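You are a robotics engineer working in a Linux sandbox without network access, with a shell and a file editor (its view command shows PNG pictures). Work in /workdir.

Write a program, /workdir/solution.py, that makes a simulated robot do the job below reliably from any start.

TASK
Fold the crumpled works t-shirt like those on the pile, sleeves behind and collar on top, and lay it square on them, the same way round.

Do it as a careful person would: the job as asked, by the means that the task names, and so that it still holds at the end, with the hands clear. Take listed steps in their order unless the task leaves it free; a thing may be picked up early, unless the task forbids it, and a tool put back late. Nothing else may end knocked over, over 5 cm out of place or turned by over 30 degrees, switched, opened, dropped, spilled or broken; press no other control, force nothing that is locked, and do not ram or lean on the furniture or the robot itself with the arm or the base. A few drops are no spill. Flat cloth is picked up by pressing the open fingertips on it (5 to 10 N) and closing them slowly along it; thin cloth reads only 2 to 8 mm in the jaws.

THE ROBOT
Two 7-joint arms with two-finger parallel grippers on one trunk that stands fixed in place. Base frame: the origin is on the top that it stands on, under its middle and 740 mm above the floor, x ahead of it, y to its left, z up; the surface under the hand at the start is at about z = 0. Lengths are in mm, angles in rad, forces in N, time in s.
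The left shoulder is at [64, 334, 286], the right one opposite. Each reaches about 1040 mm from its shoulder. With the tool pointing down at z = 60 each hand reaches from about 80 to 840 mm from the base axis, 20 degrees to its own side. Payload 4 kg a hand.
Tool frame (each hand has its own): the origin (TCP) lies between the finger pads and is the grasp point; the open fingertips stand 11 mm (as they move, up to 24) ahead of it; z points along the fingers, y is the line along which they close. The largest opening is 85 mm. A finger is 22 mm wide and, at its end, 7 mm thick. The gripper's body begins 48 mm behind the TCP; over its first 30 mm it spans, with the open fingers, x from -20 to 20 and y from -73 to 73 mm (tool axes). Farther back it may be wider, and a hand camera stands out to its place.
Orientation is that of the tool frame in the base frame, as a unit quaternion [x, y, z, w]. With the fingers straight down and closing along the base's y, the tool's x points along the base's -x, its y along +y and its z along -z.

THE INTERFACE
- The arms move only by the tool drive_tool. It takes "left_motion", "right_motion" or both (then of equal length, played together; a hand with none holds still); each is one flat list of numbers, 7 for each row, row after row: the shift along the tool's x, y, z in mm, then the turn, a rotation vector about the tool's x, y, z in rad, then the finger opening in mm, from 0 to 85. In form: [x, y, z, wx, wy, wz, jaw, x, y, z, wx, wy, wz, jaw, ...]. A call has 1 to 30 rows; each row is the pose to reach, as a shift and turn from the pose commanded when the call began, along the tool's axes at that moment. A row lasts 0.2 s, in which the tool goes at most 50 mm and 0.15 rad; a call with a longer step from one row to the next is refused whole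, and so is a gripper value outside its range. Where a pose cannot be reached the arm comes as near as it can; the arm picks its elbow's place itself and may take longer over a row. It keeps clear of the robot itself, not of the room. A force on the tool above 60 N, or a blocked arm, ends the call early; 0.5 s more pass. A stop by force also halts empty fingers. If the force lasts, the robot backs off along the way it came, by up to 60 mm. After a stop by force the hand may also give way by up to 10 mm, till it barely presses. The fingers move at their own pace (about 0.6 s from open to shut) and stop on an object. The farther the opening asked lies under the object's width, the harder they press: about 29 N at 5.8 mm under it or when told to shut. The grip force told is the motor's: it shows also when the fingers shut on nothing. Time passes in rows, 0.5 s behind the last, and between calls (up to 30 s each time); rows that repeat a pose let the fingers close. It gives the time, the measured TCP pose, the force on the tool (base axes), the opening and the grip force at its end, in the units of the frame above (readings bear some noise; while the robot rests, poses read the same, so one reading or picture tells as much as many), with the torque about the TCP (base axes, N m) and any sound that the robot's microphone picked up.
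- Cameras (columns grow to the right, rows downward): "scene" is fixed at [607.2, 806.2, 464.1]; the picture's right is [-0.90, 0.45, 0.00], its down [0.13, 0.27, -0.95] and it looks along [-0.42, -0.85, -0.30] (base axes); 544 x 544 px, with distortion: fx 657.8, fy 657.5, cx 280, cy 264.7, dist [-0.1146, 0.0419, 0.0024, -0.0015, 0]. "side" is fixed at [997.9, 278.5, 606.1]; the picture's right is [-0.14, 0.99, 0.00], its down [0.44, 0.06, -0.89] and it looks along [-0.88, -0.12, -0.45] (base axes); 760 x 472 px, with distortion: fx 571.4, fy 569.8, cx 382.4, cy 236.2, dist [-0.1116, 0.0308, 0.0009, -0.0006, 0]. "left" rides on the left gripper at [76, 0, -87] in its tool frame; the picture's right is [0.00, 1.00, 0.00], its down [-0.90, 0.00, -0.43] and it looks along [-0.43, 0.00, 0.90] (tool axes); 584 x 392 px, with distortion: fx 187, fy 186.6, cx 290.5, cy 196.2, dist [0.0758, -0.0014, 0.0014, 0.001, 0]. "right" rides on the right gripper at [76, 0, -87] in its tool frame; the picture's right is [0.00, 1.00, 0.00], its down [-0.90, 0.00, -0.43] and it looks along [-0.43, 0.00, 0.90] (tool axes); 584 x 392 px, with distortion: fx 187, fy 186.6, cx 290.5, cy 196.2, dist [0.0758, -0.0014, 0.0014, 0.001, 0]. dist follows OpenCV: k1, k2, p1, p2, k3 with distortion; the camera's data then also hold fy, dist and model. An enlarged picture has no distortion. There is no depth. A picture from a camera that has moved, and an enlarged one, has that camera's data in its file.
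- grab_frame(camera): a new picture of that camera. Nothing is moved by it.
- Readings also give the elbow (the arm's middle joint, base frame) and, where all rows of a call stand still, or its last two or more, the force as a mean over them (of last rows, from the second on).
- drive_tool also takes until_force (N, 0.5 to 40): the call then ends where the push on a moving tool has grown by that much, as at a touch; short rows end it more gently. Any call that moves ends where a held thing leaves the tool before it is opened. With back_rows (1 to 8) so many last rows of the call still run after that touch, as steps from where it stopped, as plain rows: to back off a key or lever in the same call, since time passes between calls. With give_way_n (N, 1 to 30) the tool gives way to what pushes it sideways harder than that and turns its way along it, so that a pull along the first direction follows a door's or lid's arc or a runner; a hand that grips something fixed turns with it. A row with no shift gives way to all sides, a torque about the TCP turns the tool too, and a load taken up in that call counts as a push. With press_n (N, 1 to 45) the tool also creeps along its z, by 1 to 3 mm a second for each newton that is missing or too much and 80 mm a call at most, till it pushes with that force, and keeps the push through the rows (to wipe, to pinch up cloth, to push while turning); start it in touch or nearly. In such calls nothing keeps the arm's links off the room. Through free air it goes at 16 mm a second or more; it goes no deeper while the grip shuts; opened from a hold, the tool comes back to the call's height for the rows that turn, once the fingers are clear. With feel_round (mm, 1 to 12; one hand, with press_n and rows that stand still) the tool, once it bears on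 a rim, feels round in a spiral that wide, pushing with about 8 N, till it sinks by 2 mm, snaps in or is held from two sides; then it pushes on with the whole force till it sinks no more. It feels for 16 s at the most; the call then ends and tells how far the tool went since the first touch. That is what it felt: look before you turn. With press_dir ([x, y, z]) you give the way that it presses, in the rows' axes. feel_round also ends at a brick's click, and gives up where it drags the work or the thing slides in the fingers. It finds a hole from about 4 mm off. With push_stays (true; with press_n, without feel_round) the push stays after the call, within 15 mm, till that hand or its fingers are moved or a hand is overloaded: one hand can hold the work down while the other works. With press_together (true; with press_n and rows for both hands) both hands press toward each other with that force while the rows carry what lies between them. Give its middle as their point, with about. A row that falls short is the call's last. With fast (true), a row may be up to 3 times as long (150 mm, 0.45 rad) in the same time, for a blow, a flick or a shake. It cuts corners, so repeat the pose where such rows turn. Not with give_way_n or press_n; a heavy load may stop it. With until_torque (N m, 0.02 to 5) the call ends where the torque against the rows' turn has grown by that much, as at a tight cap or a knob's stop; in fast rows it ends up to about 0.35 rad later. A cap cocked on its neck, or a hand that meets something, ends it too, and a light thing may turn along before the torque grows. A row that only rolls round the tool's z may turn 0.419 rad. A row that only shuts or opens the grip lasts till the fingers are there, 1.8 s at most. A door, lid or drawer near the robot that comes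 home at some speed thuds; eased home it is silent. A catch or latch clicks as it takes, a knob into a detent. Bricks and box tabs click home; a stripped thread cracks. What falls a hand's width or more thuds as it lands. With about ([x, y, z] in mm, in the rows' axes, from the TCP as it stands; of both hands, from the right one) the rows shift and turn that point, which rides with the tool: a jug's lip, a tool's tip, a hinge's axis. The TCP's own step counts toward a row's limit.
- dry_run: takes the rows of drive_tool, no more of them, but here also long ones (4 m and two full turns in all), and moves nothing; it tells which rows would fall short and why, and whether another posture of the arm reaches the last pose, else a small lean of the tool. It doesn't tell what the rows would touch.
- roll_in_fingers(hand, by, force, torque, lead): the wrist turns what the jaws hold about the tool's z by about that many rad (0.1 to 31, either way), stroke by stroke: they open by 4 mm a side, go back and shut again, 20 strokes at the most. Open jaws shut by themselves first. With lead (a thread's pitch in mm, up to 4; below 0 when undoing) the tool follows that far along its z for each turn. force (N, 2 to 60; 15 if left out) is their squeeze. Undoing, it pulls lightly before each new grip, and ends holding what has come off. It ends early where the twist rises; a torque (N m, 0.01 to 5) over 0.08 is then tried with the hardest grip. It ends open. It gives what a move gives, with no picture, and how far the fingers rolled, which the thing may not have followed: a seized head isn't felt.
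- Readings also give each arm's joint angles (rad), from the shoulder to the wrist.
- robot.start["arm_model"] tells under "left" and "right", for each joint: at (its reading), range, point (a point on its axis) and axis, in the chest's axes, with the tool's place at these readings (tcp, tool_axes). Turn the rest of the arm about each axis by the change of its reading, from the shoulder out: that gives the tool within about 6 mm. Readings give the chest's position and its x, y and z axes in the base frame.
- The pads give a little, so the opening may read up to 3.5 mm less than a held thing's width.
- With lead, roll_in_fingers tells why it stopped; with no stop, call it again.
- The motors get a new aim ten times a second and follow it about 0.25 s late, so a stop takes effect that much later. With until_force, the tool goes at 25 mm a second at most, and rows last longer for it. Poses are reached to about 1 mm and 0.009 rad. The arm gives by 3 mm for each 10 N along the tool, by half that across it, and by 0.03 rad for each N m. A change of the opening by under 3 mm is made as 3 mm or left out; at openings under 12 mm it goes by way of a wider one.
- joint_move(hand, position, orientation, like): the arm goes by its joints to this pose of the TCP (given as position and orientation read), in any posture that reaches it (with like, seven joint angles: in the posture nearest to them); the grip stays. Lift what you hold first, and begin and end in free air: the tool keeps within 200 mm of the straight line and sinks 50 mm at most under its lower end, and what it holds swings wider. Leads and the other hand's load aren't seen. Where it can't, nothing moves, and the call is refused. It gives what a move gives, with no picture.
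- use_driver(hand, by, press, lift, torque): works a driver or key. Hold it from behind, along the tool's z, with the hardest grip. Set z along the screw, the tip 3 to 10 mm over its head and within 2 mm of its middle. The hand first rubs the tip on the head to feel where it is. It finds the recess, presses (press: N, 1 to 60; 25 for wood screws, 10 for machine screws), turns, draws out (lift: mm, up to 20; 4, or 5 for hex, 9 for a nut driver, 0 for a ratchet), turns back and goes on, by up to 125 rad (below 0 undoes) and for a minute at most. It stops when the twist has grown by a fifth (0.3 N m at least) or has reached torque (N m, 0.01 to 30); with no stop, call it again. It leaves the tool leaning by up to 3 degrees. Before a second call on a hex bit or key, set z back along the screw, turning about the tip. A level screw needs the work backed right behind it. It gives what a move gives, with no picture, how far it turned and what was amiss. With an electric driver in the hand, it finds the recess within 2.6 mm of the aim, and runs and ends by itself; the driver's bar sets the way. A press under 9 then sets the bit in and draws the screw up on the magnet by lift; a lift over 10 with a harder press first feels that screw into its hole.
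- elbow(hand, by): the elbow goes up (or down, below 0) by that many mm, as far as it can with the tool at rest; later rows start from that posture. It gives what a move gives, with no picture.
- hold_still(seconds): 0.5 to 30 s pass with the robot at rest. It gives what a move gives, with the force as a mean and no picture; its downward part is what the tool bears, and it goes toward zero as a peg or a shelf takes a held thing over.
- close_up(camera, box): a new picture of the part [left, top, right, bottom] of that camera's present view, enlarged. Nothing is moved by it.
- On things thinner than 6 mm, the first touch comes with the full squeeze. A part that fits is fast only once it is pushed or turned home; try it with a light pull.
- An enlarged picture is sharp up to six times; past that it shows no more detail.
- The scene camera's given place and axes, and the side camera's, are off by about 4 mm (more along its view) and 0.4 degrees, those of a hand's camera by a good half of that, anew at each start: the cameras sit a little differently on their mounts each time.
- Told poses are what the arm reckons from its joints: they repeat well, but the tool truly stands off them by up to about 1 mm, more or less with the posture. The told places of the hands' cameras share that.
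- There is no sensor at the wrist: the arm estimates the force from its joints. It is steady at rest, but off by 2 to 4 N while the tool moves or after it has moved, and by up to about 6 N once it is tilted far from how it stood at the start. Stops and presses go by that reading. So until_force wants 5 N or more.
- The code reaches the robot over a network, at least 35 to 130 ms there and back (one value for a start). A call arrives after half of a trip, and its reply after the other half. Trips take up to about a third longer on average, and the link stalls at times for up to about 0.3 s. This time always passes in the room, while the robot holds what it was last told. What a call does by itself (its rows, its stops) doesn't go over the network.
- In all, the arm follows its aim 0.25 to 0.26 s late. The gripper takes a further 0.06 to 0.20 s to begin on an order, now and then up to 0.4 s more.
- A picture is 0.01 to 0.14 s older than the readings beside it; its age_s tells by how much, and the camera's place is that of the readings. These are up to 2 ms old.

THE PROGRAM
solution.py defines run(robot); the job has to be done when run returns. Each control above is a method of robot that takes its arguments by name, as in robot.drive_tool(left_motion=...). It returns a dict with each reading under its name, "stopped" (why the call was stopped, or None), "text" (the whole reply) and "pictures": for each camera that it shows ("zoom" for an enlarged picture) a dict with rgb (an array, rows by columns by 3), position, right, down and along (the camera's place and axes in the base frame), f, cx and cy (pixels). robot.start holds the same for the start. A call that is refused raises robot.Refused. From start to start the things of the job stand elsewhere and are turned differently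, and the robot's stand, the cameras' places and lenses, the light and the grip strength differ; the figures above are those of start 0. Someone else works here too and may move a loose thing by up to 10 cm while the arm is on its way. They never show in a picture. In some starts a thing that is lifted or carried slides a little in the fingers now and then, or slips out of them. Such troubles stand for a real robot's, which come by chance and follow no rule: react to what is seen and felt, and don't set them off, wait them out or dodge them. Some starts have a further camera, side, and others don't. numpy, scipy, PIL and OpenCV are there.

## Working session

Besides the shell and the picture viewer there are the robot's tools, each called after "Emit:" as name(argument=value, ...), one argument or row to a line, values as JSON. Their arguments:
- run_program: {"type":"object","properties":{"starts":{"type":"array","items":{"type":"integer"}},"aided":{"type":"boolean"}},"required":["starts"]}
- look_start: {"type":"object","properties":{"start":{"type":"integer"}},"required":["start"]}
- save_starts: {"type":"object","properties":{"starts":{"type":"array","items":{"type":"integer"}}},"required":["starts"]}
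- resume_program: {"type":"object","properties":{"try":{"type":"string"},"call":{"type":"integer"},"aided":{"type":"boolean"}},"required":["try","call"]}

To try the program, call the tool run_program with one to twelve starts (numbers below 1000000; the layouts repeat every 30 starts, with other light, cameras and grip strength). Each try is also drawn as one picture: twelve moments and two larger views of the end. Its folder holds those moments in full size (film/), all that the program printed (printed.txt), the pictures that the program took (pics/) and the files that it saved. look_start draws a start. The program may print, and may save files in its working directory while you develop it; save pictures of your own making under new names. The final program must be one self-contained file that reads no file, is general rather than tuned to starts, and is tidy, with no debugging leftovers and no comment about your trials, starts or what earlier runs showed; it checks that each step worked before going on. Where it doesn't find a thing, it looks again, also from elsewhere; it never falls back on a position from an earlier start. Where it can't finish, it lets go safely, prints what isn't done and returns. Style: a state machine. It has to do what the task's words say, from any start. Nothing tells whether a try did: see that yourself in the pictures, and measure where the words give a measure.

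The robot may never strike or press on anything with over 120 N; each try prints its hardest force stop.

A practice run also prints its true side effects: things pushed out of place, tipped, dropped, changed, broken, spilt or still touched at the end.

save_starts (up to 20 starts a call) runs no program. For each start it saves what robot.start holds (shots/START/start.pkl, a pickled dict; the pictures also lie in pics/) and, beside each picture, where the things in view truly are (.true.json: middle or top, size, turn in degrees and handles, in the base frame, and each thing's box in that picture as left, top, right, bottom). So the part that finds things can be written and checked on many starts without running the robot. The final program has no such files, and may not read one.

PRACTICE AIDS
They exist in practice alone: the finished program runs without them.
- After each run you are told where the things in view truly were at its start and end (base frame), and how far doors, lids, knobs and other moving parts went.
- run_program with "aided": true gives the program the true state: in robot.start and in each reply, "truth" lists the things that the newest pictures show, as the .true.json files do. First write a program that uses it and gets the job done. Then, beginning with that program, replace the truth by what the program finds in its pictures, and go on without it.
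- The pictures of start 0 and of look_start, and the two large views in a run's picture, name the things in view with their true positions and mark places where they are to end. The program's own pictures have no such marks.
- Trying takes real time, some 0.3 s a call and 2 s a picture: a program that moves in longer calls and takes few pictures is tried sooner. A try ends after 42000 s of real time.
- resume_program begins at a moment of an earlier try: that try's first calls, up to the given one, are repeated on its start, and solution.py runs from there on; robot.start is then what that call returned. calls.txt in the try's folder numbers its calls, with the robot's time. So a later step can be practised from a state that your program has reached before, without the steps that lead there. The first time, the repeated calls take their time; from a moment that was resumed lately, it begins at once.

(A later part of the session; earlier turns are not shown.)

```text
   #15 pic left [[85.0, 66.0, 1.0], [322.0, -13.0, 1.0], [95.0, 146.0, 1.0], [442.0, -11.0, 9.0]] [291.0, 162.0, 30.0] 0 116.67460632324219 [530.0, 356.0, 29.0] 46
!! t=18.3 left falls short by 6 in row 2 [-0.43 -0.42 -0.    1.38  0.    2.01  0.8 ]
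   #16 drive 12  t=19.0 real=4 | l [190, 387, 522] w85.0 F[0, 0, 0] q[-0.4, -0.4, -0.0, 1.4, 0.0, 2.0, 0.8]
!! t=19.7 left falls short by 7 in row 3 [-0.63 -0.43 -0.07  1.38 -0.06  2.01  0.39]
   #17 drive 9  t=20.4 real=5 | l [191, 383, 523] w85.0 F[1, -1, 0] q[-0.6, -0.4, -0.1, 1.4, -0.1, 2.0, 0.4]
!! t=20.7 left falls short by 7 in row 1 [-0.72 -0.44 -0.09  1.38 -0.08  2.01  0.18]
   #18 drive 5  t=21.4 real=5 | l [192, 382, 523] w85.0 F[0, -1, 0] q[-0.7, -0.4, -0.1, 1.4, -0.1, 2.0, 0.2]
Set back: the hands did not get there (None)
== recover t=21.4 sleeve_hand=None picks=0 holding=[] pile=Pile([529.94 355.51],46.0,280x360,38)
== survey t=21.4 sleeve_hand=None picks=0 holding=[] pile=Pile([529.94 355.51],46.0,280x360,38)
   #19 drive 2  t=22.4 real=5 | l [192, 382, 500] w85.0 F[1, 2, 1] q[-0.7, -0.4, -0.1, 1.4, -0.1, 2.0, 0.2] | r [385, -507, 500] w85.0 F[0, 1, -1] q[-0.5, -0.1, 0.0, 1.3, -0.0, 1.6, 0.0]
   #20 pic scene [[85.0, 66.0, 1.0], [322.0, -13.0, 1.0], [95.0, 146.0, 1.0], [442.0, -11.0, 9.0]] [291.0, 162.0, 30.0] 0 116.67460632324219 [530.0, 356.0, 29.0] 46
   #21 pic side [[85.0, 66.0, 1.0], [322.0, -13.0, 1.0], [95.0, 146.0, 1.0], [442.0, -11.0, 9.0]] [291.0, 162.0, 30.0] 0 116.67460632324219 [530.0, 356.0, 29.0] 46
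   #22 joint 0 {'hand': 'left'} t=24.3 real=5 | l [413, 222, 540] w85.0 F[0, 2, 0] q[0.3, -0.0, -0.0, 1.1, -0.0, 1.8, 0.0]
   #23 pic left [[85.0, 66.0, 1.0], [322.0, -13.0, 1.0], [95.0, 146.0, 1.0], [442.0, -11.0, 9.0]] [291.0, 162.0, 30.0] 0 116.67460632324219 [530.0, 356.0, 29.0] 46
   #24 joint 0 {'hand': 'left'} t=26.1 real=5 | l [385, 506, 540] w85.0 F[-1, 0, 1] q[-0.5, -0.0, 0.0, 1.1, -0.0, 1.8, 0.0]
   #25 pic left [[85.0, 66.0, 1.0], [322.0, -13.0, 1.0], [95.0, 146.0, 1.0], [442.0, -11.0, 9.0]] [291.0, 162.0, 30.0] 0 116.67460632324219 [530.0, 356.0, 29.0] 46
   #26 joint 0 {'hand': 'right'} t=27.8 real=6 | r [414, -222, 540] w85.0 F[-1, -1, -2] q[0.3, -0.0, -0.0, 1.1, -0.0, 1.8, 0.0]
   #27 pic right [[85.0, 66.0, 1.0], [322.0, -13.0, 1.0], [95.0, 146.0, 1.0], [442.0, -11.0, 9.0]] [291.0, 162.0, 30.0] 0 116.67460632324219 [530.0, 356.0, 29.0] 46
   #28 joint 0 {'hand': 'right'} t=29.5 real=6 | r [385, -506, 540] w85.0 F[1, 2, 0] q[-0.5, -0.0, 0.0, 1.1, -0.0, 1.8, 0.0]
   #29 pic right [[85.0, 66.0, 1.0], [322.0, -13.0, 1.0], [95.0, 146.0, 1.0], [442.0, -11.0, 9.0]] [291.0, 162.0, 30.0] 0 116.67460632324219 [530.0, 356.0, 29.0] 46
   #30 drive 6  t=31.5 real=6 | l [521, 334, 420] w85.0 F[-2, 0, 0] q[-0.1, 0.4, -0.2, 0.9, 0.1, 1.8, -0.8]
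   #31 pic left [[85.0, 66.0, 1.0], [322.0, -13.0, 1.0], [95.0, 146.0, 1.0], [442.0, -11.0, 9.0]] [291.0, 162.0, 30.0] 0 116.67460632324219 [530.0, 356.0, 29.0] 46
  refit(View, True) -> Pile([529.94 355.51],46.0,280x360,38)
!! t=34.1 left falls short by 9 in row 11 [-0.26 -0.44  0.05  1.39  0.05  2.01  1.1 ]
   #32 drive 12  t=34.8 real=7 | l [186, 389, 521] w85.0 F[1, 0, 0] q[-0.3, -0.4, 0.0, 1.4, 0.0, 2.0, 1.1]
   #33 pic left [[85.0, 66.0, 1.0], [322.0, -13.0, 1.0], [95.0, 146.0, 1.0], [442.0, -11.0, 9.0]] [291.0, 162.0, 30.0] 0 116.67460632324219 [530.0, 356.0, 29.0] 46
!! t=35.4 left falls short by 6 in row 2 [-0.43 -0.42 -0.    1.38  0.    2.01  0.8 ]
   #34 drive 12  t=36.1 real=7 | l [190, 387, 522] w85.0 F[0, 0, -1] q[-0.4, -0.4, -0.0, 1.4, 0.0, 2.0, 0.8]
!! t=36.8 left falls short by 7 in row 3 [-0.63 -0.43 -0.07  1.38 -0.06  2.01  0.39]
   #35 drive 9  t=37.5 real=7 | l [191, 383, 523] w85.0 F[0, 0, 1] q[-0.6, -0.4, -0.1, 1.4, -0.1, 2.0, 0.4]
!! t=37.8 left falls short by 7 in row 1 [-0.72 -0.44 -0.09  1.38 -0.08  2.01  0.18]
   #36 drive 5  t=38.5 real=7 | l [192, 382, 523] w85.0 F[1, 0, 0] q[-0.7, -0.4, -0.1, 1.4, -0.1, 2.0, 0.2]
Set back: the hands did not get there (None)
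== recover t=38.5 sleeve_hand=None picks=0 holding=[] pile=Pile([529.94 355.51],46.0,280x360,38)
== survey t=38.5 sleeve_hand=None picks=0 holding=[] pile=Pile([529.94 355.51],46.0,280x360,38)
   #37 drive 2  t=39.5 real=7 | l [192, 382, 500] w85.0 F[0, 0, 0] q[-0.7, -0.4, -0.1, 1.4, -0.1, 2.0, 0.2] | r [385, -507, 500] w85.0 F[-1, -1, 0] q[-0.5, -0.1, 0.0, 1.3, -0.0, 1.6, 0.0]
   #38 pic scene [[85.0, 66.0, 1.0], [322.0, -13.0, 1.0], [95.0, 146.0, 1.0], [442.0, -11.0, 9.0]] [291.0, 162.0, 30.0] 0 116.67460632324219 [530.0, 356.0, 29.0] 46
   #39 pic side [[85.0, 66.0, 1.0], [322.0, -13.0, 1.0], [95.0, 146.0, 1.0], [442.0, -11.0, 9.0]] [291.0, 162.0, 30.0] 0 116.67460632324219 [530.0, 356.0, 29.0] 46
   #40 joint 0 {'hand': 'left'} t=41.4 real=8 | l [413, 222, 540] w85.0 F[0, -1, 1] q[0.3, -0.0, -0.0, 1.1, -0.0, 1.8, 0.0]
   #41 pic left [[85.0, 66.0, 1.0], [322.0, -13.0, 1.0], [95.0, 146.0, 1.0], [442.0, -11.0, 9.0]] [291.0, 162.0, 30.0] 0 116.67460632324219 [530.0, 356.0, 29.0] 46
   #42 joint 0 {'hand': 'left'} t=43.1 real=8 | l [385, 506, 540] w85.0 F[1, 0, 1] q[-0.5, -0.0, 0.0, 1.1, -0.0, 1.8, 0.0]
   #43 pic left [[85.0, 66.0, 1.0], [322.0, -13.0, 1.0], [95.0, 146.0, 1.0], [442.0, -11.0, 9.0]] [291.0, 162.0, 30.0] 0 116.67460632324219 [530.0, 356.0, 29.0] 46
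   #44 joint 0 {'hand': 'right'} t=44.8 real=8 | r [414, -222, 540] w85.0 F[0, 0, 2] q[0.3, -0.0, -0.0, 1.1, -0.0, 1.8, 0.0]
   #45 pic right [[85.0, 66.0, 1.0], [322.0, -13.0, 1.0], [95.0, 146.0, 1.0], [442.0, -11.0, 9.0]] [291.0, 162.0, 30.0] 0 116.67460632324219 [530.0, 356.0, 29.0] 46
   #46 joint 0 {'hand': 'right'} t=46.5 real=8 | r [385, -506, 540] w85.0 F[0, 1, 0] q[-0.5, -0.0, 0.0, 1.1, -0.0, 1.8, 0.0]
   #47 pic right [[85.0, 66.0, 1.0], [322.0, -13.0, 1.0], [95.0, 146.0, 1.0], [442.0, -11.0, 9.0]] [291.0, 162.0, 30.0] 0 116.67460632324219 [530.0, 356.0, 29.0] 46
   #48 drive 6  t=48.5 real=9 | l [521, 334, 420] w85.0 F[2, 0, 0] q[-0.1, 0.4, -0.2, 0.9, 0.1, 1.8, -0.8]
   #49 pic left [[85.0, 66.0, 1.0], [322.0, -13.0, 1.0], [95.0, 146.0, 1.0], [442.0, -11.0, 9.0]] [291.0, 162.0, 30.0] 0 116.67460632324219 [530.0, 356.0, 29.0] 46
  refit(View, True) -> Pile([529.94 355.51],46.0,280x360,38)
!! t=51.1 left falls short by 9 in row 11 [-0.26 -0.44  0.05  1.39  0.05  2.01  1.1 ]
   #50 drive 12  t=51.8 real=9 | l [186, 389, 521] w85.0 F[-1, 0, 0] q[-0.3, -0.4, 0.0, 1.4, 0.0, 2.0, 1.1]
   #51 pic left [[85.0, 66.0, 1.0], [322.0, -13.0, 1.0], [95.0, 146.0, 1.0], [442.0, -11.0, 9.0]] [291.0, 162.0, 30.0] 0 116.67460632324219 [530.0, 356.0, 29.0] 46
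!! t=52.5 left falls short by 6 in row 2 [-0.43 -0.42 -0.    1.38  0.    2.01  0.8 ]
   #52 drive 12  t=53.2 real=10 | l [190, 387, 522] w85.0 F[0, 0, 0] q[-0.4, -0.4, -0.0, 1.4, 0.0, 2.0, 0.8]
!! t=53.9 left falls short by 7 in row 3 [-0.63 -0.43 -0.07  1.38 -0.06  2.01  0.39]
   #53 drive 9  t=54.6 real=10 | l [191, 383, 523] w85.0 F[0, 0, 1] q[-0.6, -0.4, -0.1, 1.4, -0.1, 2.0, 0.4]
!! t=54.9 left falls short by 7 in row 1 [-0.72 -0.44 -0.09  1.38 -0.08  2.01  0.18]
   #54 drive 5  t=55.6 real=10 | l [192, 382, 523] w85.0 F[1, 0, 0] q[-0.7, -0.4, -0.1, 1.4, -0.1, 2.0, 0.2]
Set back: the hands did not get there (None)
== recover t=55.6 sleeve_hand=None picks=0 holding=[] pile=Pile([529.94 355.51],46.0,280x360,38)
== survey t=55.6 sleeve_hand=None picks=0 holding=[] pile=Pile([529.94 355.51],46.0,280x360,38)
   #55 drive 2  t=56.6 real=10 | l [192, 382, 500] w85.0 F[0, 0, 1] q[-0.7, -0.4, -0.1, 1.4, -0.1, 2.0, 0.2] | r [385, -507, 500] w85.0 F[0, 0, 0] q[-0.5, -0.1, 0.0, 1.3, -0.0, 1.6, 0.0]
   #56 pic scene [[85.0, 66.0, 1.0], [322.0, -13.0, 1.0], [95.0, 146.0, 1.0], [442.0, -11.0, 9.0]] [291.0, 162.0, 30.0] 0 116.67460632324219 [530.0, 356.0, 29.0] 46
   #57 pic side [[85.0, 66.0, 1.0], [322.0, -13.0, 1.0], [95.0, 146.0, 1.0], [442.0, -11.0, 9.0]] [291.0, 162.0, 30.0] 0 116.67460632324219 [530.0, 356.0, 29.0] 46
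   #58 joint 0 {'hand': 'left'} t=58.5 real=10 | l [413, 222, 540] w85.0 F[1, 0, 0] q[0.3, -0.0, -0.0, 1.1, -0.0, 1.8, 0.0]
   #59 pic left [[85.0, 66.0, 1.0], [322.0, -13.0, 1.0], [95.0, 146.0, 1.0], [442.0, -11.0, 9.0]] [291.0, 162.0, 30.0] 0 116.67460632324219 [530.0, 356.0, 29.0] 46
   #60 joint 0 {'hand': 'left'} t=60.2 real=11 | l [385, 506, 540] w85.0 F[2, 0, -1] q[-0.5, -0.0, 0.0, 1.1, -0.0, 1.8, 0.0]
   #61 pic left [[85.0, 66.0, 1.0], [322.0, -13.0, 1.0], [95.0, 146.0, 1.0], [442.0, -11.0, 9.0]] [291.0, 162.0, 30.0] 0 116.67460632324219 [530.0, 356.0, 29.0] 46
   #62 joint 0 {'hand': 'right'} t=61.9 real=11 | r [414, -222, 540] w85.0 F[-1, -1, 0] q[0.3, -0.0, -0.0, 1.1, -0.0, 1.8, 0.0]
   #63 pic right [[85.0, 66.0, 1.0], [322.0, -13.0, 1.0], [95.0, 146.0, 1.0], [442.0, -11.0, 9.0]] [291.0, 162.0, 30.0] 0 116.67460632324219 [530.0, 356.0, 29.0] 46
   #64 joint 0 {'hand': 'right'} t=63.6 real=11 | r [385, -506, 540] w85.0 F[-1, 0, -1] q[-0.5, -0.0, 0.0, 1.1, -0.0, 1.8, 0.0]
   #65 pic right [[85.0, 66.0, 1.0], [322.0, -13.0, 1.0], [95.0, 146.0, 1.0], [442.0, -11.0, 9.0]] [291.0, 162.0, 30.0] 0 116.67460632324219 [530.0, 356.0, 29.0] 46
   #66 drive 6  t=65.6 real=12 | l [521, 334, 420] w85.0 F[-1, -2, -1] q[-0.1, 0.4, -0.2, 0.9, 0.1, 1.8, -0.8]
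   #67 pic left [[85.0, 66.0, 1.0], [322.0, -13.0, 1.0], [95.0, 146.0, 1.0], [442.0, -11.0, 9.0]] [291.0, 162.0, 30.0] 0 116.67460632324219 [530.0, 356.0, 29.0] 46
  refit(View, True) -> Pile([529.93 355.5 ],46.0,280x360,38)
!! t=68.2 left falls short by 9 in row 11 [-0.26 -0.44  0.05  1.39  0.05  2.01  1.1 ]
   #68 drive 12  t=68.9 real=12 | l [186, 389, 521] w85.0 F[0, 0, 0] q[-0.3, -0.4, 0.0, 1.4, 0.0, 2.0, 1.1]
   #69 pic left [[85.0, 66.0, 1.0], [322.0, -13.0, 1.0], [95.0, 146.0, 1.0], [442.0, -11.0, 9.0]] [291.0, 162.0, 30.0] 0 116.67460632324219 [530.0, 356.0, 29.0] 46
!! t=69.6 left falls short by 6 in row 2 [-0.43 -0.42 -0.    1.38  0.    2.01  0.8 ]
   #70 drive 12  t=70.3 real=12 | l [190, 387, 522] w85.0 F[0, 0, 0] q[-0.4, -0.4, -0.0, 1.4, 0.0, 2.0, 0.8]
!! t=71.0 left falls short by 7 in row 3 [-0.63 -0.43 -0.07  1.38 -0.06  2.01  0.39]
   #71 drive 9  t=71.7 real=13 | l [191, 383, 523] w85.0 F[1, 0, 1] q[-0.6, -0.4, -0.1, 1.4, -0.1, 2.0, 0.4]
!! t=72.0 left falls short by 10 in row 1 [-0.72 -0.43 -0.1   1.37 -0.08  2.01  0.17]
   #72 drive 5  t=72.7 real=13 | l [194, 384, 523] w85.0 F[1, 0, -1] q[-0.7, -0.4, -0.1, 1.4, -0.1, 2.0, 0.2]
Set back: the hands did not get there (None)
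== recover t=72.7 sleeve_hand=None picks=0 holding=[] pile=Pile([529.93 355.5 ],46.0,280x360,38)
== survey t=72.7 sleeve_hand=None picks=0 holding=[] pile=Pile([529.93 355.5 ],46.0,280x360,38)
   #73 drive 1  t=73.5 real=13 | l [194, 384, 500] w85.0 F[0, -1, -1] q[-0.7, -0.4, -0.1, 1.4, -0.1, 2.0, 0.2] | r [385, -507, 501] w85.0 F[0, -1, 1] q[-0.5, -0.1, 0.0, 1.3, -0.0, 1.6, 0.0]
   #74 pic scene [[85.0, 66.0, 1.0], [322.0, -13.0, 1.0], [95.0, 146.0, 1.0], [442.0, -11.0, 9.0]] [291.0, 162.0, 30.0] 0 116.67460632324219 [530.0, 356.0, 29.0] 46
   #75 pic side [[85.0, 66.0, 1.0], [322.0, -13.0, 1.0], [95.0, 146.0, 1.0], [442.0, -11.0, 9.0]] [291.0, 162.0, 30.0] 0 116.67460632324219 [530.0, 356.0, 29.0] 46
   #76 joint 0 {'hand': 'left'} t=75.4 real=13 | l [413, 222, 540] w85.0 F[0, 0, 0] q[0.3, -0.0, -0.0, 1.1, -0.0, 1.8, 0.0]
   #77 pic left [[85.0, 66.0, 1.0], [322.0, -13.0, 1.0], [95.0, 146.0, 1.0], [442.0, -11.0, 9.0]] [291.0, 162.0, 30.0] 0 116.67460632324219 [530.0, 356.0, 29.0] 46
   #78 joint 0 {'hand': 'left'} t=77.1 real=13 | l [385, 506, 540] w85.0 F[1, 0, -1] q[-0.5, -0.0, 0.0, 1.1, -0.0, 1.8, 0.0]
   #79 pic left [[85.0, 66.0, 1.0], [322.0, -13.0, 1.0], [95.0, 146.0, 1.0], [442.0, -11.0, 9.0]] [291.0, 162.0, 30.0] 0 116.67460632324219 [530.0, 356.0, 29.0] 46
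   #80 joint 0 {'hand': 'right'} t=78.8 real=14 | r [414, -222, 540] w85.0 F[-1, -1, 0] q[0.3, -0.0, -0.0, 1.1, -0.0, 1.8, 0.0]
   #81 pic right [[85.0, 66.0, 1.0], [322.0, -13.0, 1.0], [95.0, 146.0, 1.0], [442.0, -11.0, 9.0]] [291.0, 162.0, 30.0] 0 116.67460632324219 [530.0, 356.0, 29.0] 46
   #82 joint 0 {'hand': 'right'} t=80.5 real=14 | r [385, -506, 540] w85.0 F[0, 0, 0] q[-0.5, -0.0, 0.0, 1.1, -0.0, 1.8, 0.0]
   #83 pic right [[85.0, 66.0, 1.0], [322.0, -13.0, 1.0], [95.0, 146.0, 1.0], [442.0, -11.0, 9.0]] [291.0, 162.0, 30.0] 0 116.67460632324219 [530.0, 356.0, 29.0] 46
   #84 drive 6  t=82.5 real=14 | l [521, 334, 420] w85.0 F[0, 0, 1] q[-0.1, 0.4, -0.2, 0.9, 0.1, 1.8, -0.8]
   #85 pic left [[85.0, 66.0, 1.0], [322.0, -13.0, 1.0], [95.0, 146.0, 1.0], [442.0, -11.0, 9.0]] [291.0, 162.0, 30.0] 0 116.67460632324219 [530.0, 356.0, 29.0] 46
  refit(View, True) -> Pile([529.95 355.51],46.0,280x360,38)
!! t=85.2 left falls short by 9 in row 11 [-0.26 -0.44  0.05  1.39  0.05  2.01  1.1 ]
```

```bash
cd /workdir && cat build.sh && wc -l prog/*.py sim/*.py && cat prog/a_motion.py
```

```text
#!/bin/bash
cd /workdir/prog; cat a_motion.py b_vision.py c_job.py > final.py; cat final.py d_debug.py > dev.py
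   296 prog/a_motion.py
   168 prog/b_vision.py
   464 prog/c_job.py
    78 prog/d_debug.py
  1006 prog/dev.py
   928 prog/final.py
   229 sim/cloth.py
   139 sim/jit.py
   223 sim/mock.py
  3531 total
"""Folds the crumpled t-shirt and lays it on the pile of folded ones.

The shirt is hung from its lowest tip, hand after hand, until the hands have its diagonal; the tip that
then hangs lowest is the other sleeve. Held by both sleeves it is laid out. Lifting it by a fold line and
laying it down again tucks the rest behind: first the lower half, then, on the pile, both sides.
"""
import cv2
import numpy as np
from scipy import ndimage
from scipy.spatial.transform import Rotation

PI = np.pi
UP = np.array([0.0, 0.0, 1.0])
LEVEL = np.zeros(3)
HANDS = ("left", "right")
SIDE = {"left": 1, "right": -1}


class Mishap(Exception):
    """A step did not give what it should."""


def vec(*values):
    return np.array(values, float)


def length(v):
    return np.linalg.norm(v, axis=-1)


def unit(v):
    return v / (length(v)[..., None] + 1e-9)


def heading(angle):
    return vec(np.cos(angle), np.sin(angle), 0.0)


def bearing(v):
    return float(np.arctan2(v[1], v[0]))


def wrap(angle):
    return (angle + PI) % (2 * PI) - PI


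def at_height(p, z):
    return vec(p[0], p[1], z)


def turn(rotation_vector):
    return Rotation.from_rotvec(rotation_vector).as_matrix()


def turn_between(first, second):
    return Rotation.from_matrix(first.T @ second).as_rotvec()


def other(hand):
    return HANDS[hand == "left"]


def pose(tip, yaw, tilt=LEVEL):
    """A hand's pose: its shut fingertips, the way its camera stands out, and the way its fingers tilt."""
    return np.r_[tip, yaw, tilt]


def gap(a, b, c, d):
    """Distances between the line pieces a-b and c-d."""
    e, f, g = b - a, d - c, a - c
    ee, ef, ff, eg, fg = ((p * q).sum(-1) for p, q in ((e, e), (e, f), (f, f), (e, g), (f, g)))
    s = np.clip((ef * fg - ff * eg) / (ee * ff - ef * ef + 1e-3), 0, 1)
    t = np.clip((ef * s + fg) / (ff + 1e-6), 0, 1)
    s = np.clip((ef * t - eg) / (ee + 1e-6), 0, 1)
    return length(g + s[..., None] * e - t[..., None] * f)


class Site:
    """Level axes on the bench: u to the right of a shirt as one looks at it, v toward its collar."""

    def __init__(self, origin, angle):
        self.origin, self.angle = at_height(origin, 0), angle
        self.u, self.v = heading(angle), heading(angle + PI / 2)

    def at(self, u, v, z=0.0):
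        return self.origin + np.multiply.outer(u, self.u) + np.multiply.outer(v, self.v) + np.multiply.outer(z, UP)

    def of(self, p):
        return (p - self.origin) @ self.u, (p - self.origin) @ self.v

    def shifted(self, u, v, angle=0.0):
        return Site(self.at(u, v), self.angle + angle)


class Arm:
    """The geometry of one arm with its elbow up."""

    UPPER, FORE, HAND, FINGER = 421.0, 314.0, 334.0, 24.0
    LEANS = np.arange(-0.9, 2.2, 0.01)
    RADII = vec(48, 48, 44, 44, 26, 24, 16)

    def __init__(self, model, chest):
        points = np.array(model["point"]) + chest
        self.shoulder = at_height(points[0], points[1][2])

    def outward(self, p):
        return bearing(p[:3] - self.shoulder)

    def easier_yaw(self, p, yaw):
        """Of the two yaws that give the same closing line, the one that turns the wrist less."""
        return yaw if abs(wrap(yaw - self.outward(p))) < PI / 2 else yaw + PI

    def stance(self, wish):
        """Tilts the hand as little more as the arm needs. Gives the tool's axes, elbow, wrist and strain."""
        tip, yaw = wish[:3], wish[3]
        tilts = wish[4:] + np.outer(self.LEANS, heading(self.outward(tip)))
        angle = length(tilts)[:, None]
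        fingers = unit(tilts) * np.sin(angle) - UP * np.cos(angle)
        wrist = tip - self.HAND * fingers
        reach = wrist - self.shoulder
        span, out = length(reach), reach * (1, 1, 0)
        bend = np.arccos(np.clip((span ** 2 - self.UPPER ** 2 - self.FORE ** 2) / (2 * self.UPPER * self.FORE), -1, 1))
        rise = np.arctan2(length(out), reach[:, 2]) - np.arctan2(self.FORE * np.sin(bend), self.UPPER + self.FORE * np.cos(bend))
        elbow = self.shoulder + self.UPPER * (unit(out) * np.sin(rise)[:, None] + np.outer(np.cos(rise), UP))
        flex = np.arccos(np.clip((unit(wrist - elbow) * fingers).sum(1), -1, 1))
        strain = np.maximum.reduce([(span - np.interp(tip[2], [60, 280], [724, 705])) / 300, bend - 2.42, flex - 1.87,
                                    (130 - out @ heading(self.outward(tip))) / 300, 0 * span])
        i = np.argmin(100 * strain + np.abs(self.LEANS))
        axes = turn(np.cross(tilts[i], UP)) @ np.column_stack([heading(yaw), heading(yaw - PI / 2), -UP])
        return axes, elbow[i], wrist[i], strain[i]

    def links(self, tip, axes, elbow):
        """The ends of the rods, RADII thick, that enclose the arm."""
        x, y, z = axes.T
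        wrist, palm = tip - self.HAND * z, tip - 85 * z
        ends = [(at_height(self.shoulder, 0), self.shoulder), (self.shoulder, elbow), (elbow, wrist), (wrist, palm - 45 * z),
                (palm - 45 * y, palm + 45 * y), (palm - 40 * z, palm + 76 * x - 35 * z), (palm, tip - 12 * z)]
        return np.array(ends).transpose(1, 0, 2)

    def joints(self, wish):
        """Rough joint angles for a pose."""
        axes, elbow, wrist, _ = self.stance(wish)
        out = self.outward(wrist)
        upper, fore, hand = (np.arctan2(d @ heading(out), d[2]) % (2 * PI) for d in (elbow - self.shoulder, wrist - elbow, axes[:, 2]))
        return [float(wrap(q)) for q in (-out, upper, 0, fore - upper, 0, hand - fore, out - wish[3])]


class Body:
    """The robot's moves in the base frame."""

    MAST = np.array([[[0, 0, 0], [-90, 0, 105], [-10, 0, 110]], [[0, 0, 60], [75, 0, 105], [-185, 0, 740]]], float)
    MAST_RADII = vec(48, 26, 20)

    def __init__(self, robot):
        self.robot, self.reading = robot, robot.start
        chest = vec(*robot.start["chest position"])
        self.arms = {hand: Arm(robot.start["arm_model"][hand], chest) for hand in HANDS}
        self.jaw = {hand: 85.0 for hand in HANDS}
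        self.holding = []

    def tool(self, hand):
        return vec(*self.reading[hand + "_position"]), Rotation.from_quat(self.reading[hand + "_orientation"]).as_matrix()

    def tip(self, hand):
        point, axes = self.tool(hand)
        return point + Arm.FINGER * axes[:, 2]

    def pose(self, hand):
        tip, axes = self.tip(hand), self.tool(hand)[1]
        tilt = unit(at_height(axes[:, 2], 0)) * np.arccos(np.clip(-axes[2, 2], -1, 1))
        return pose(tip, bearing(turn(np.cross(UP, tilt)) @ axes[:, 0]), tilt)

    def offset(self, hand, shift):
        return self.pose(hand) + pose(shift, 0)

    def has_cloth(self, hand):
        return self.jaw[hand] == 0 and self.reading[hand + "_width"] > 1.0

    def rods(self):
        """Starts, ends and radii of the rods that enclose the robot as it stands."""
        links = [self.arms[h].links(self.tip(h), self.tool(h)[1], vec(*self.reading[h + "_elbow"])) for h in HANDS]
        return (*np.concatenate([*links, self.MAST], axis=1), np.r_[Arm.RADII, Arm.RADII, self.MAST_RADII])

    def drive(self, rows, **options):
        """Plays rows of (fingertip, axes, opening) for each hand, from where the hands stand."""
        motions = {}
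        for hand, path in rows.items():
            origin, start = self.tool(hand)
            motions[hand + "_motion"] = [float(x) for tip, axes, jaw in path for x in (
                *(start.T @ (tip - Arm.FINGER * axes[:, 2] - origin)), *turn_between(start, axes), jaw)]
            self.jaw[hand] = path[-1][2]
        self.reading = self.robot.drive_tool(**motions, **options)

    def rows(self, ways, step):
        """Cuts the hands' ways into rows. Gives them with the number of the leg that each belongs to."""
        def unwound(hand, wish):
            out = self.arms[hand].outward(wish)
            return pose(at_height(wish, max(wish[2], 0)), out + wrap(wish[3] - out), wish[4:])

        stops = {hand: [unwound(hand, wish) for wish in (self.pose(hand), *way)] for hand, way in ways.items()}
        last = {hand: (self.tip(hand), self.tool(hand)[1]) for hand in ways}
        rows, legs = {hand: [] for hand in ways}, []
        for leg in range(max(map(len, ways.values()))):
            fine, cost = {}, np.full(16, 1e-4)
            for hand, way in ways.items():
                wishes = np.linspace(stops[hand][min(leg, len(way))], stops[hand][min(leg + 1, len(way))], 17)[1:]
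                fine[hand] = [last[hand]] + [(wish[:3], self.arms[hand].stance(wish)[0]) for wish in wishes]
                last[hand] = fine[hand][-1]
                tips, axes = map(np.array, zip(*fine[hand]))
                turns = Rotation.from_matrix(axes[:-1].transpose(0, 2, 1) @ axes[1:]).magnitude()
                shifts = length(np.diff(tips - Arm.FINGER * axes[:, :, 2], axis=0))
                cost = np.maximum.reduce([cost, shifts / step, turns / 0.14])
            total = np.r_[0, np.cumsum(cost)]
            for k in np.interp(np.linspace(0, total[-1], int(np.ceil(total[-1])) + 1)[1:], total, np.arange(17)):
                i = min(int(k), 15)
                legs.append(leg)
                for hand, path in fine.items():
                    (tip, axes), (next_tip, next_axes) = path[i:i + 2]
                    rows[hand].append((tip + (next_tip - tip) * (k - i), axes @ turn(turn_between(axes, next_axes) * (k - i)), self.jaw[hand]))
        return rows, legs

    def move(self, ways, step=47.0, jaw=None, rest=0):
        """Takes the hands together through their lists of poses, and checks that what they hold comes along."""
        self.jaw.update({hand: float(jaw) for hand in ways if jaw is not None and hand not in self.holding})
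        setbacks = 0
        while True:
            rows, legs = self.rows(ways, step)
            self.drive({hand: (path + path[-1:] * rest)[:30] for hand, path in rows.items()})
            self.check_holds()
            misses = np.max([[length(tip - self.tip(hand)) for tip, _, _ in path[:30]] for hand, path in rows.items()], axis=0)
            stuck = self.reading["stopped"] or misses[-1] > 14
            if not stuck and len(legs) <= 30:
                return
            setbacks += bool(stuck)
            if setbacks > 2:
                raise Mishap(f"the hands did not get there ({self.reading['stopped']})")
            if stuck:
                self.raise_elbows(ways)
            leg = legs[min(np.argmin(misses) + 1, len(legs) - 1)] if stuck else legs[30]
            ways = {hand: way[min(leg, len(way) - 1):] for hand, way in ways.items()}

    def feel(self, ways, force):
        """Moves slowly until something resists; tells whether anything did."""
        self.drive({hand: path[:30] for hand, path in self.rows(ways, 20.0)[0].items()}, until_force=force)
        self.check_holds()
        return bool(self.reading["stopped"])

    def swing(self, hand, wish):
        """Goes by the joints, which leaves the elbow up."""
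        arm = self.arms[hand]
        axes = arm.stance(wish)[0]
        try:
            self.reading = self.robot.joint_move(
                hand=hand, position=(wish[:3] - Arm.FINGER * axes[:, 2]).tolist(), like=arm.joints(wish),
                orientation=Rotation.from_matrix(axes).as_quat().tolist())
        except self.robot.Refused:
            self.move({hand: [wish]})

    def raise_elbows(self, hands=HANDS):
        for hand in hands:
            sunk = self.arms[hand].stance(self.pose(hand))[1][2] - self.reading[hand + "_elbow"][2]
            if sunk > 35:
                try:
                    self.reading = self.robot.elbow(hand=hand, by=float(sunk))
                except self.robot.Refused:
                    continue

    def set_jaws(self, hands, openings, **options):
        self.drive({hand: [(self.tip(hand), self.tool(hand)[1], float(jaw)) for jaw in openings] for hand in hands}, **options)

    def pinch(self, spots, jaw):
        """Comes down on lying cloth, presses and shuts. If a hand gets none, all of these let go again."""
        self.move({hand: [spot + pose(110 * UP, 0), spot + pose(10 * UP, 0)] for hand, spot in spots.items()}, jaw=jaw)
        self.set_jaws(spots, [jaw] * 6, press_n=7)
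        self.set_jaws(spots, [0.7 * jaw, 0.4 * jaw, 0], press_n=7)
        if self.reading["stopped"]:
            self.set_jaws(spots, [0, 0], press_n=7)
        if all(map(self.has_cloth, spots)):
            self.holding += spots
            return True
        self.set_jaws(spots, [jaw])
        self.move({hand: [self.offset(hand, 120 * UP)] for hand in spots})
        return False

    def let_go(self, hands, jaw=50):
        self.holding = [hand for hand in self.holding if hand not in hands]
        self.set_jaws(hands, [jaw])

    def check_holds(self):
        kept = [hand for hand in self.holding if self.has_cloth(hand)]
        if kept != self.holding:
            self.holding = kept
            raise Mishap("the cloth slipped out of the fingers")

    def view(self, camera):
        return View(self.robot.grab_frame(camera=camera)["pictures"][camera], self, camera)
```

```bash
cd /workdir && cat prog/b_vision.py
```

```text
class View:
    """A picture, read at points of the room."""

    def __init__(self, picture, body, camera):
        self.picture, self.place = picture, vec(*picture["position"])
        self.rgb = cv2.GaussianBlur(picture["rgb"].astype("f4"), (0, 0), 0.6)
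        self.hidden = np.zeros(self.rgb.shape[:2], "u1")
        for i, (start, end, radius) in enumerate(zip(*body.rods())):
            if camera not in HANDS or i // len(Arm.RADII) != HANDS.index(camera) or i % len(Arm.RADII) < 2:
                self.hide(np.linspace(start, end, int(length(end - start) / 20) + 2), radius + 8)
        if camera in HANDS:
            rows, columns = np.indices(self.hidden.shape)
            x, y = np.abs(columns - picture["cx"]) / picture["f"], (rows - picture["cy"]) / picture["f"]
            self.hidden[(y > 0.14) & ((x > 0.3) | (y > 0.62) | (body.jaw[camera] < 80))] = 1

    def project(self, points):
        picture = self.picture
        x, y, depth = ((points - self.place) @ vec(*picture[axis]) for axis in ("right", "down", "along"))
        depth = np.maximum(depth, 1e-3)
        x, y = x / depth, y / depth
        r2 = np.minimum(x * x + y * y, 9)
        k1, k2, p1, p2, k3 = picture.get("dist", (0,) * 5)
        radial = 1 + r2 * (k1 + r2 * (k2 + r2 * k3))
        column = picture["f"] * (x * radial + 2 * p1 * x * y + p2 * (r2 + 2 * x * x)) + picture["cx"]
        row = picture.get("fy", picture["f"]) * (y * radial + p1 * (r2 + 2 * y * y) + 2 * p2 * x * y) + picture["cy"]
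        return np.where(r2 < 6, column, -9).astype("f4"), np.where(r2 < 6, row, -9).astype("f4"), depth

    def hide(self, centres, radius):
        for column, row, depth in zip(*self.project(centres)):
            if column != -9 and depth > radius:
                cv2.circle(self.hidden, (int(column), int(row)), int(self.picture["f"] * radius / depth), 1, -1)

    def read(self, points):
        """The colours at a grid of points, and which of them are in sight."""
        column, row, _ = self.project(points)
        hidden = cv2.remap(self.hidden, column, row, cv2.INTER_NEAREST, borderValue=1)
        return cv2.remap(self.rgb, column, row, cv2.INTER_LINEAR, borderMode=cv2.BORDER_REPLICATE), hidden == 0


def is_blue(rgb):
    red, green, blue = np.moveaxis(rgb, -1, 0)
    return ((blue - red) / (blue + red + 12) > 0.17) & (blue > 1.08 * green)


class Map:
    """What some views show on a level grid over a site."""

    def __init__(self, views, site, u_range, v_range, pitch=2.0, height=6.0):
        self.site, self.pitch = site, pitch
        self.u, self.v = np.meshgrid(*(np.arange(low, high + 1.0, pitch) for low, high in (u_range, v_range)))
        self.points = site.at(self.u, self.v, height(site.at(self.u, self.v)) if callable(height) else height)
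        colours, seen = map(np.array, zip(*(view.read(self.points) for view in views)))
        count = np.maximum(seen.sum(0), 1)
        self.seen = seen.any(0)
        self.rgb = (colours * seen[..., None]).sum(0) / count[..., None]
        self.blue = ndimage.binary_opening((is_blue(colours) & seen).sum(0) > 0.6 * count)
        self.cloth = ndimage.binary_fill_holes(ndimage.binary_closing(self.blue, iterations=2) | self.blue)
        self.bare = self.seen & ~self.cloth

    def largest(self, mask, least_area=0.0):
        labels, count = ndimage.label(mask)
        areas = np.bincount(labels.ravel())[1:] * self.pitch ** 2
        if count == 0 or areas.max() < least_area:
            return None
        return labels == 1 + np.argmax(areas)

    def outmost(self, mask, way):
        """The middle of the mask's end in that direction, and the way from there into the cloth."""
        points = self.points[mask]
        reach = points @ way
        end = points[reach > reach.max() - 5].mean(0)
        return at_height(end, 0), unit(at_height(points[length(points - end) < 55].mean(0) - end - way, 0))


class Pile:
    """The folded shirts: a rectangle with sloping shoulders and a collar."""

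    def __init__(self, site, width=277.0, long=358.0, top=38.0):
        self.site, self.width, self.long, self.top = site, width, long, top

    def outside(self, points):
        """How far points lie outside the pile's rectangle; below 0 inside it."""
        u, v = self.site.of(points)
        u, v = np.abs(u) - self.width / 2, np.abs(v) - self.long / 2
        return np.hypot(np.maximum(u, 0), np.maximum(v, 0)) + np.minimum(np.maximum(u, v), 0)

    def surface(self, points):
        """The height of cloth that is draped over the pile."""
        return 6 + self.top * np.clip(1 - self.outside(points) / 50, 0, 1)

    def outline(self):
        u, v = self.width / 2, self.long / 2
        half = [(u, -v), (u, v - 35), (0.52 * u, v), (0.3 * u, v - 14)]
        return self.site.at(*np.array(half + [(-a, b) for a, b in half[::-1]]).T)

    def rim(self, offset):
        """Evenly spaced points all round the outline, that far outside it."""
        corners = self.outline()
        return np.vstack([np.linspace(a, b, int(length(b - a) / 10) + 2)[1:-1] + offset * np.cross(unit(b - a), UP)
                          for a, b in zip(corners, np.roll(corners, -1, axis=0))])

    @staticmethod
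    def search(views):
        """The place in these views that looks most like the pile, or None."""
        chart = Map(views, Site(LEVEL, 0.0), (-700, 1100), (-1000, 1000), 8.0, 30.0)
        evidence = chart.cloth.astype("f4") - chart.bare
        u, v = np.meshgrid(*[np.arange(-256, 257, 8.0)] * 2)
        best = (0.72, None)
        for angle in np.arange(0, PI, PI / 24):
            outside = Pile(Site(LEVEL, angle)).outside(np.dstack([u, v, 0 * u]))
            inner, ring = (outside < -8) & (outside > -50), (outside > 14) & (outside < 45)
            scores = cv2.filter2D(evidence, -1, (inner / inner.sum() - ring / ring.sum()).astype("f4") / 2, borderType=cv2.BORDER_CONSTANT)
            if scores.max() > best[0]:
                best = (scores.max(), Pile(Site(chart.points.reshape(-1, 3)[scores.argmax()], angle)))
        return best[1]

    def refit(self, view, either_way=False):
        """Fits the outline to a view from above; gives the fitted pile, or None if it does not show."""
        chart = Map([view], self.site, (-300, 300), (-330, 330), 2.0, self.top - 6)
        evidence = cv2.GaussianBlur(chart.cloth.astype("f4") - chart.bare, (0, 0), 1.5)

        def shaped(values):
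            return Pile(self.site.shifted(values[0], values[1], values[2] / 200), *values[3:], self.top)

        def score(values):
            u, v = self.site.of(np.stack([shaped(values).rim(offset) for offset in (-4, 4)]))
            inner, outer = ndimage.map_coordinates(evidence, [(v + 330) / 2, (u + 300) / 2], order=1).mean(1)
            return (inner - outer) / 2

        blob = chart.largest(ndimage.binary_opening(chart.cloth & (self.outside(chart.points) < 60), iterations=8), 50000)
        if blob is None:
            return None
        (u, v), _, degrees = cv2.minAreaRect(np.c_[chart.u[blob], chart.v[blob]].astype("f4"))
        fits = []
        for half_turns in range(1 + either_way):
            values = vec(u, v, 200 * (wrap(4 * np.radians(degrees)) / 4 + half_turns * PI), self.width, self.long)
            for size in (6, 6, 3, 3, 1.5, 1.5, 0.7):
                for change in size * np.eye(5):
                    values = max((values, values + change, values - change), key=score)
            fits.append(values)
        values = max(fits, key=score)
        return shaped(values) if score(values) > 0.45 else None


class Bench:
    """The bench's front edge and its back panel, which run along the pile's u axis."""

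    PANEL_HEIGHT = 470.0

    def __init__(self, views, pile):
        self.site = pile.site
        chart = Map(views, self.site, (-600, 300), (-700, 900), 6.0, 0.0)
        warmth = np.log((chart.rgb[..., 0] + 4) / (chart.rgb[..., 2] + 4))
        bare = chart.seen & ~ndimage.binary_dilation(chart.cloth, iterations=3)
        beside = bare & (np.abs(chart.v) < pile.long / 2) & (np.abs(chart.u) < pile.width)
        strange = (bare & (warmth < np.median(warmth[beside]) - 0.15)).sum(1) > 0.6 * bare.sum(1) - (bare.sum(1) == 0)
        v = chart.v[:, 0]
        self.front = max(v[strange & (v < -pile.long / 2)], default=v[0]) + 3
        self.back = min(v[strange & (v > pile.long / 2)], default=v[-1]) - 3

    def inside(self, points):
        v = self.site.of(points)[1]
        return np.minimum(v - self.front, self.back - 30 - v)

    def off_panel(self, points):
        return np.maximum(self.back - 30 - self.site.of(points)[1], points[..., 2] - self.PANEL_HEIGHT)
```

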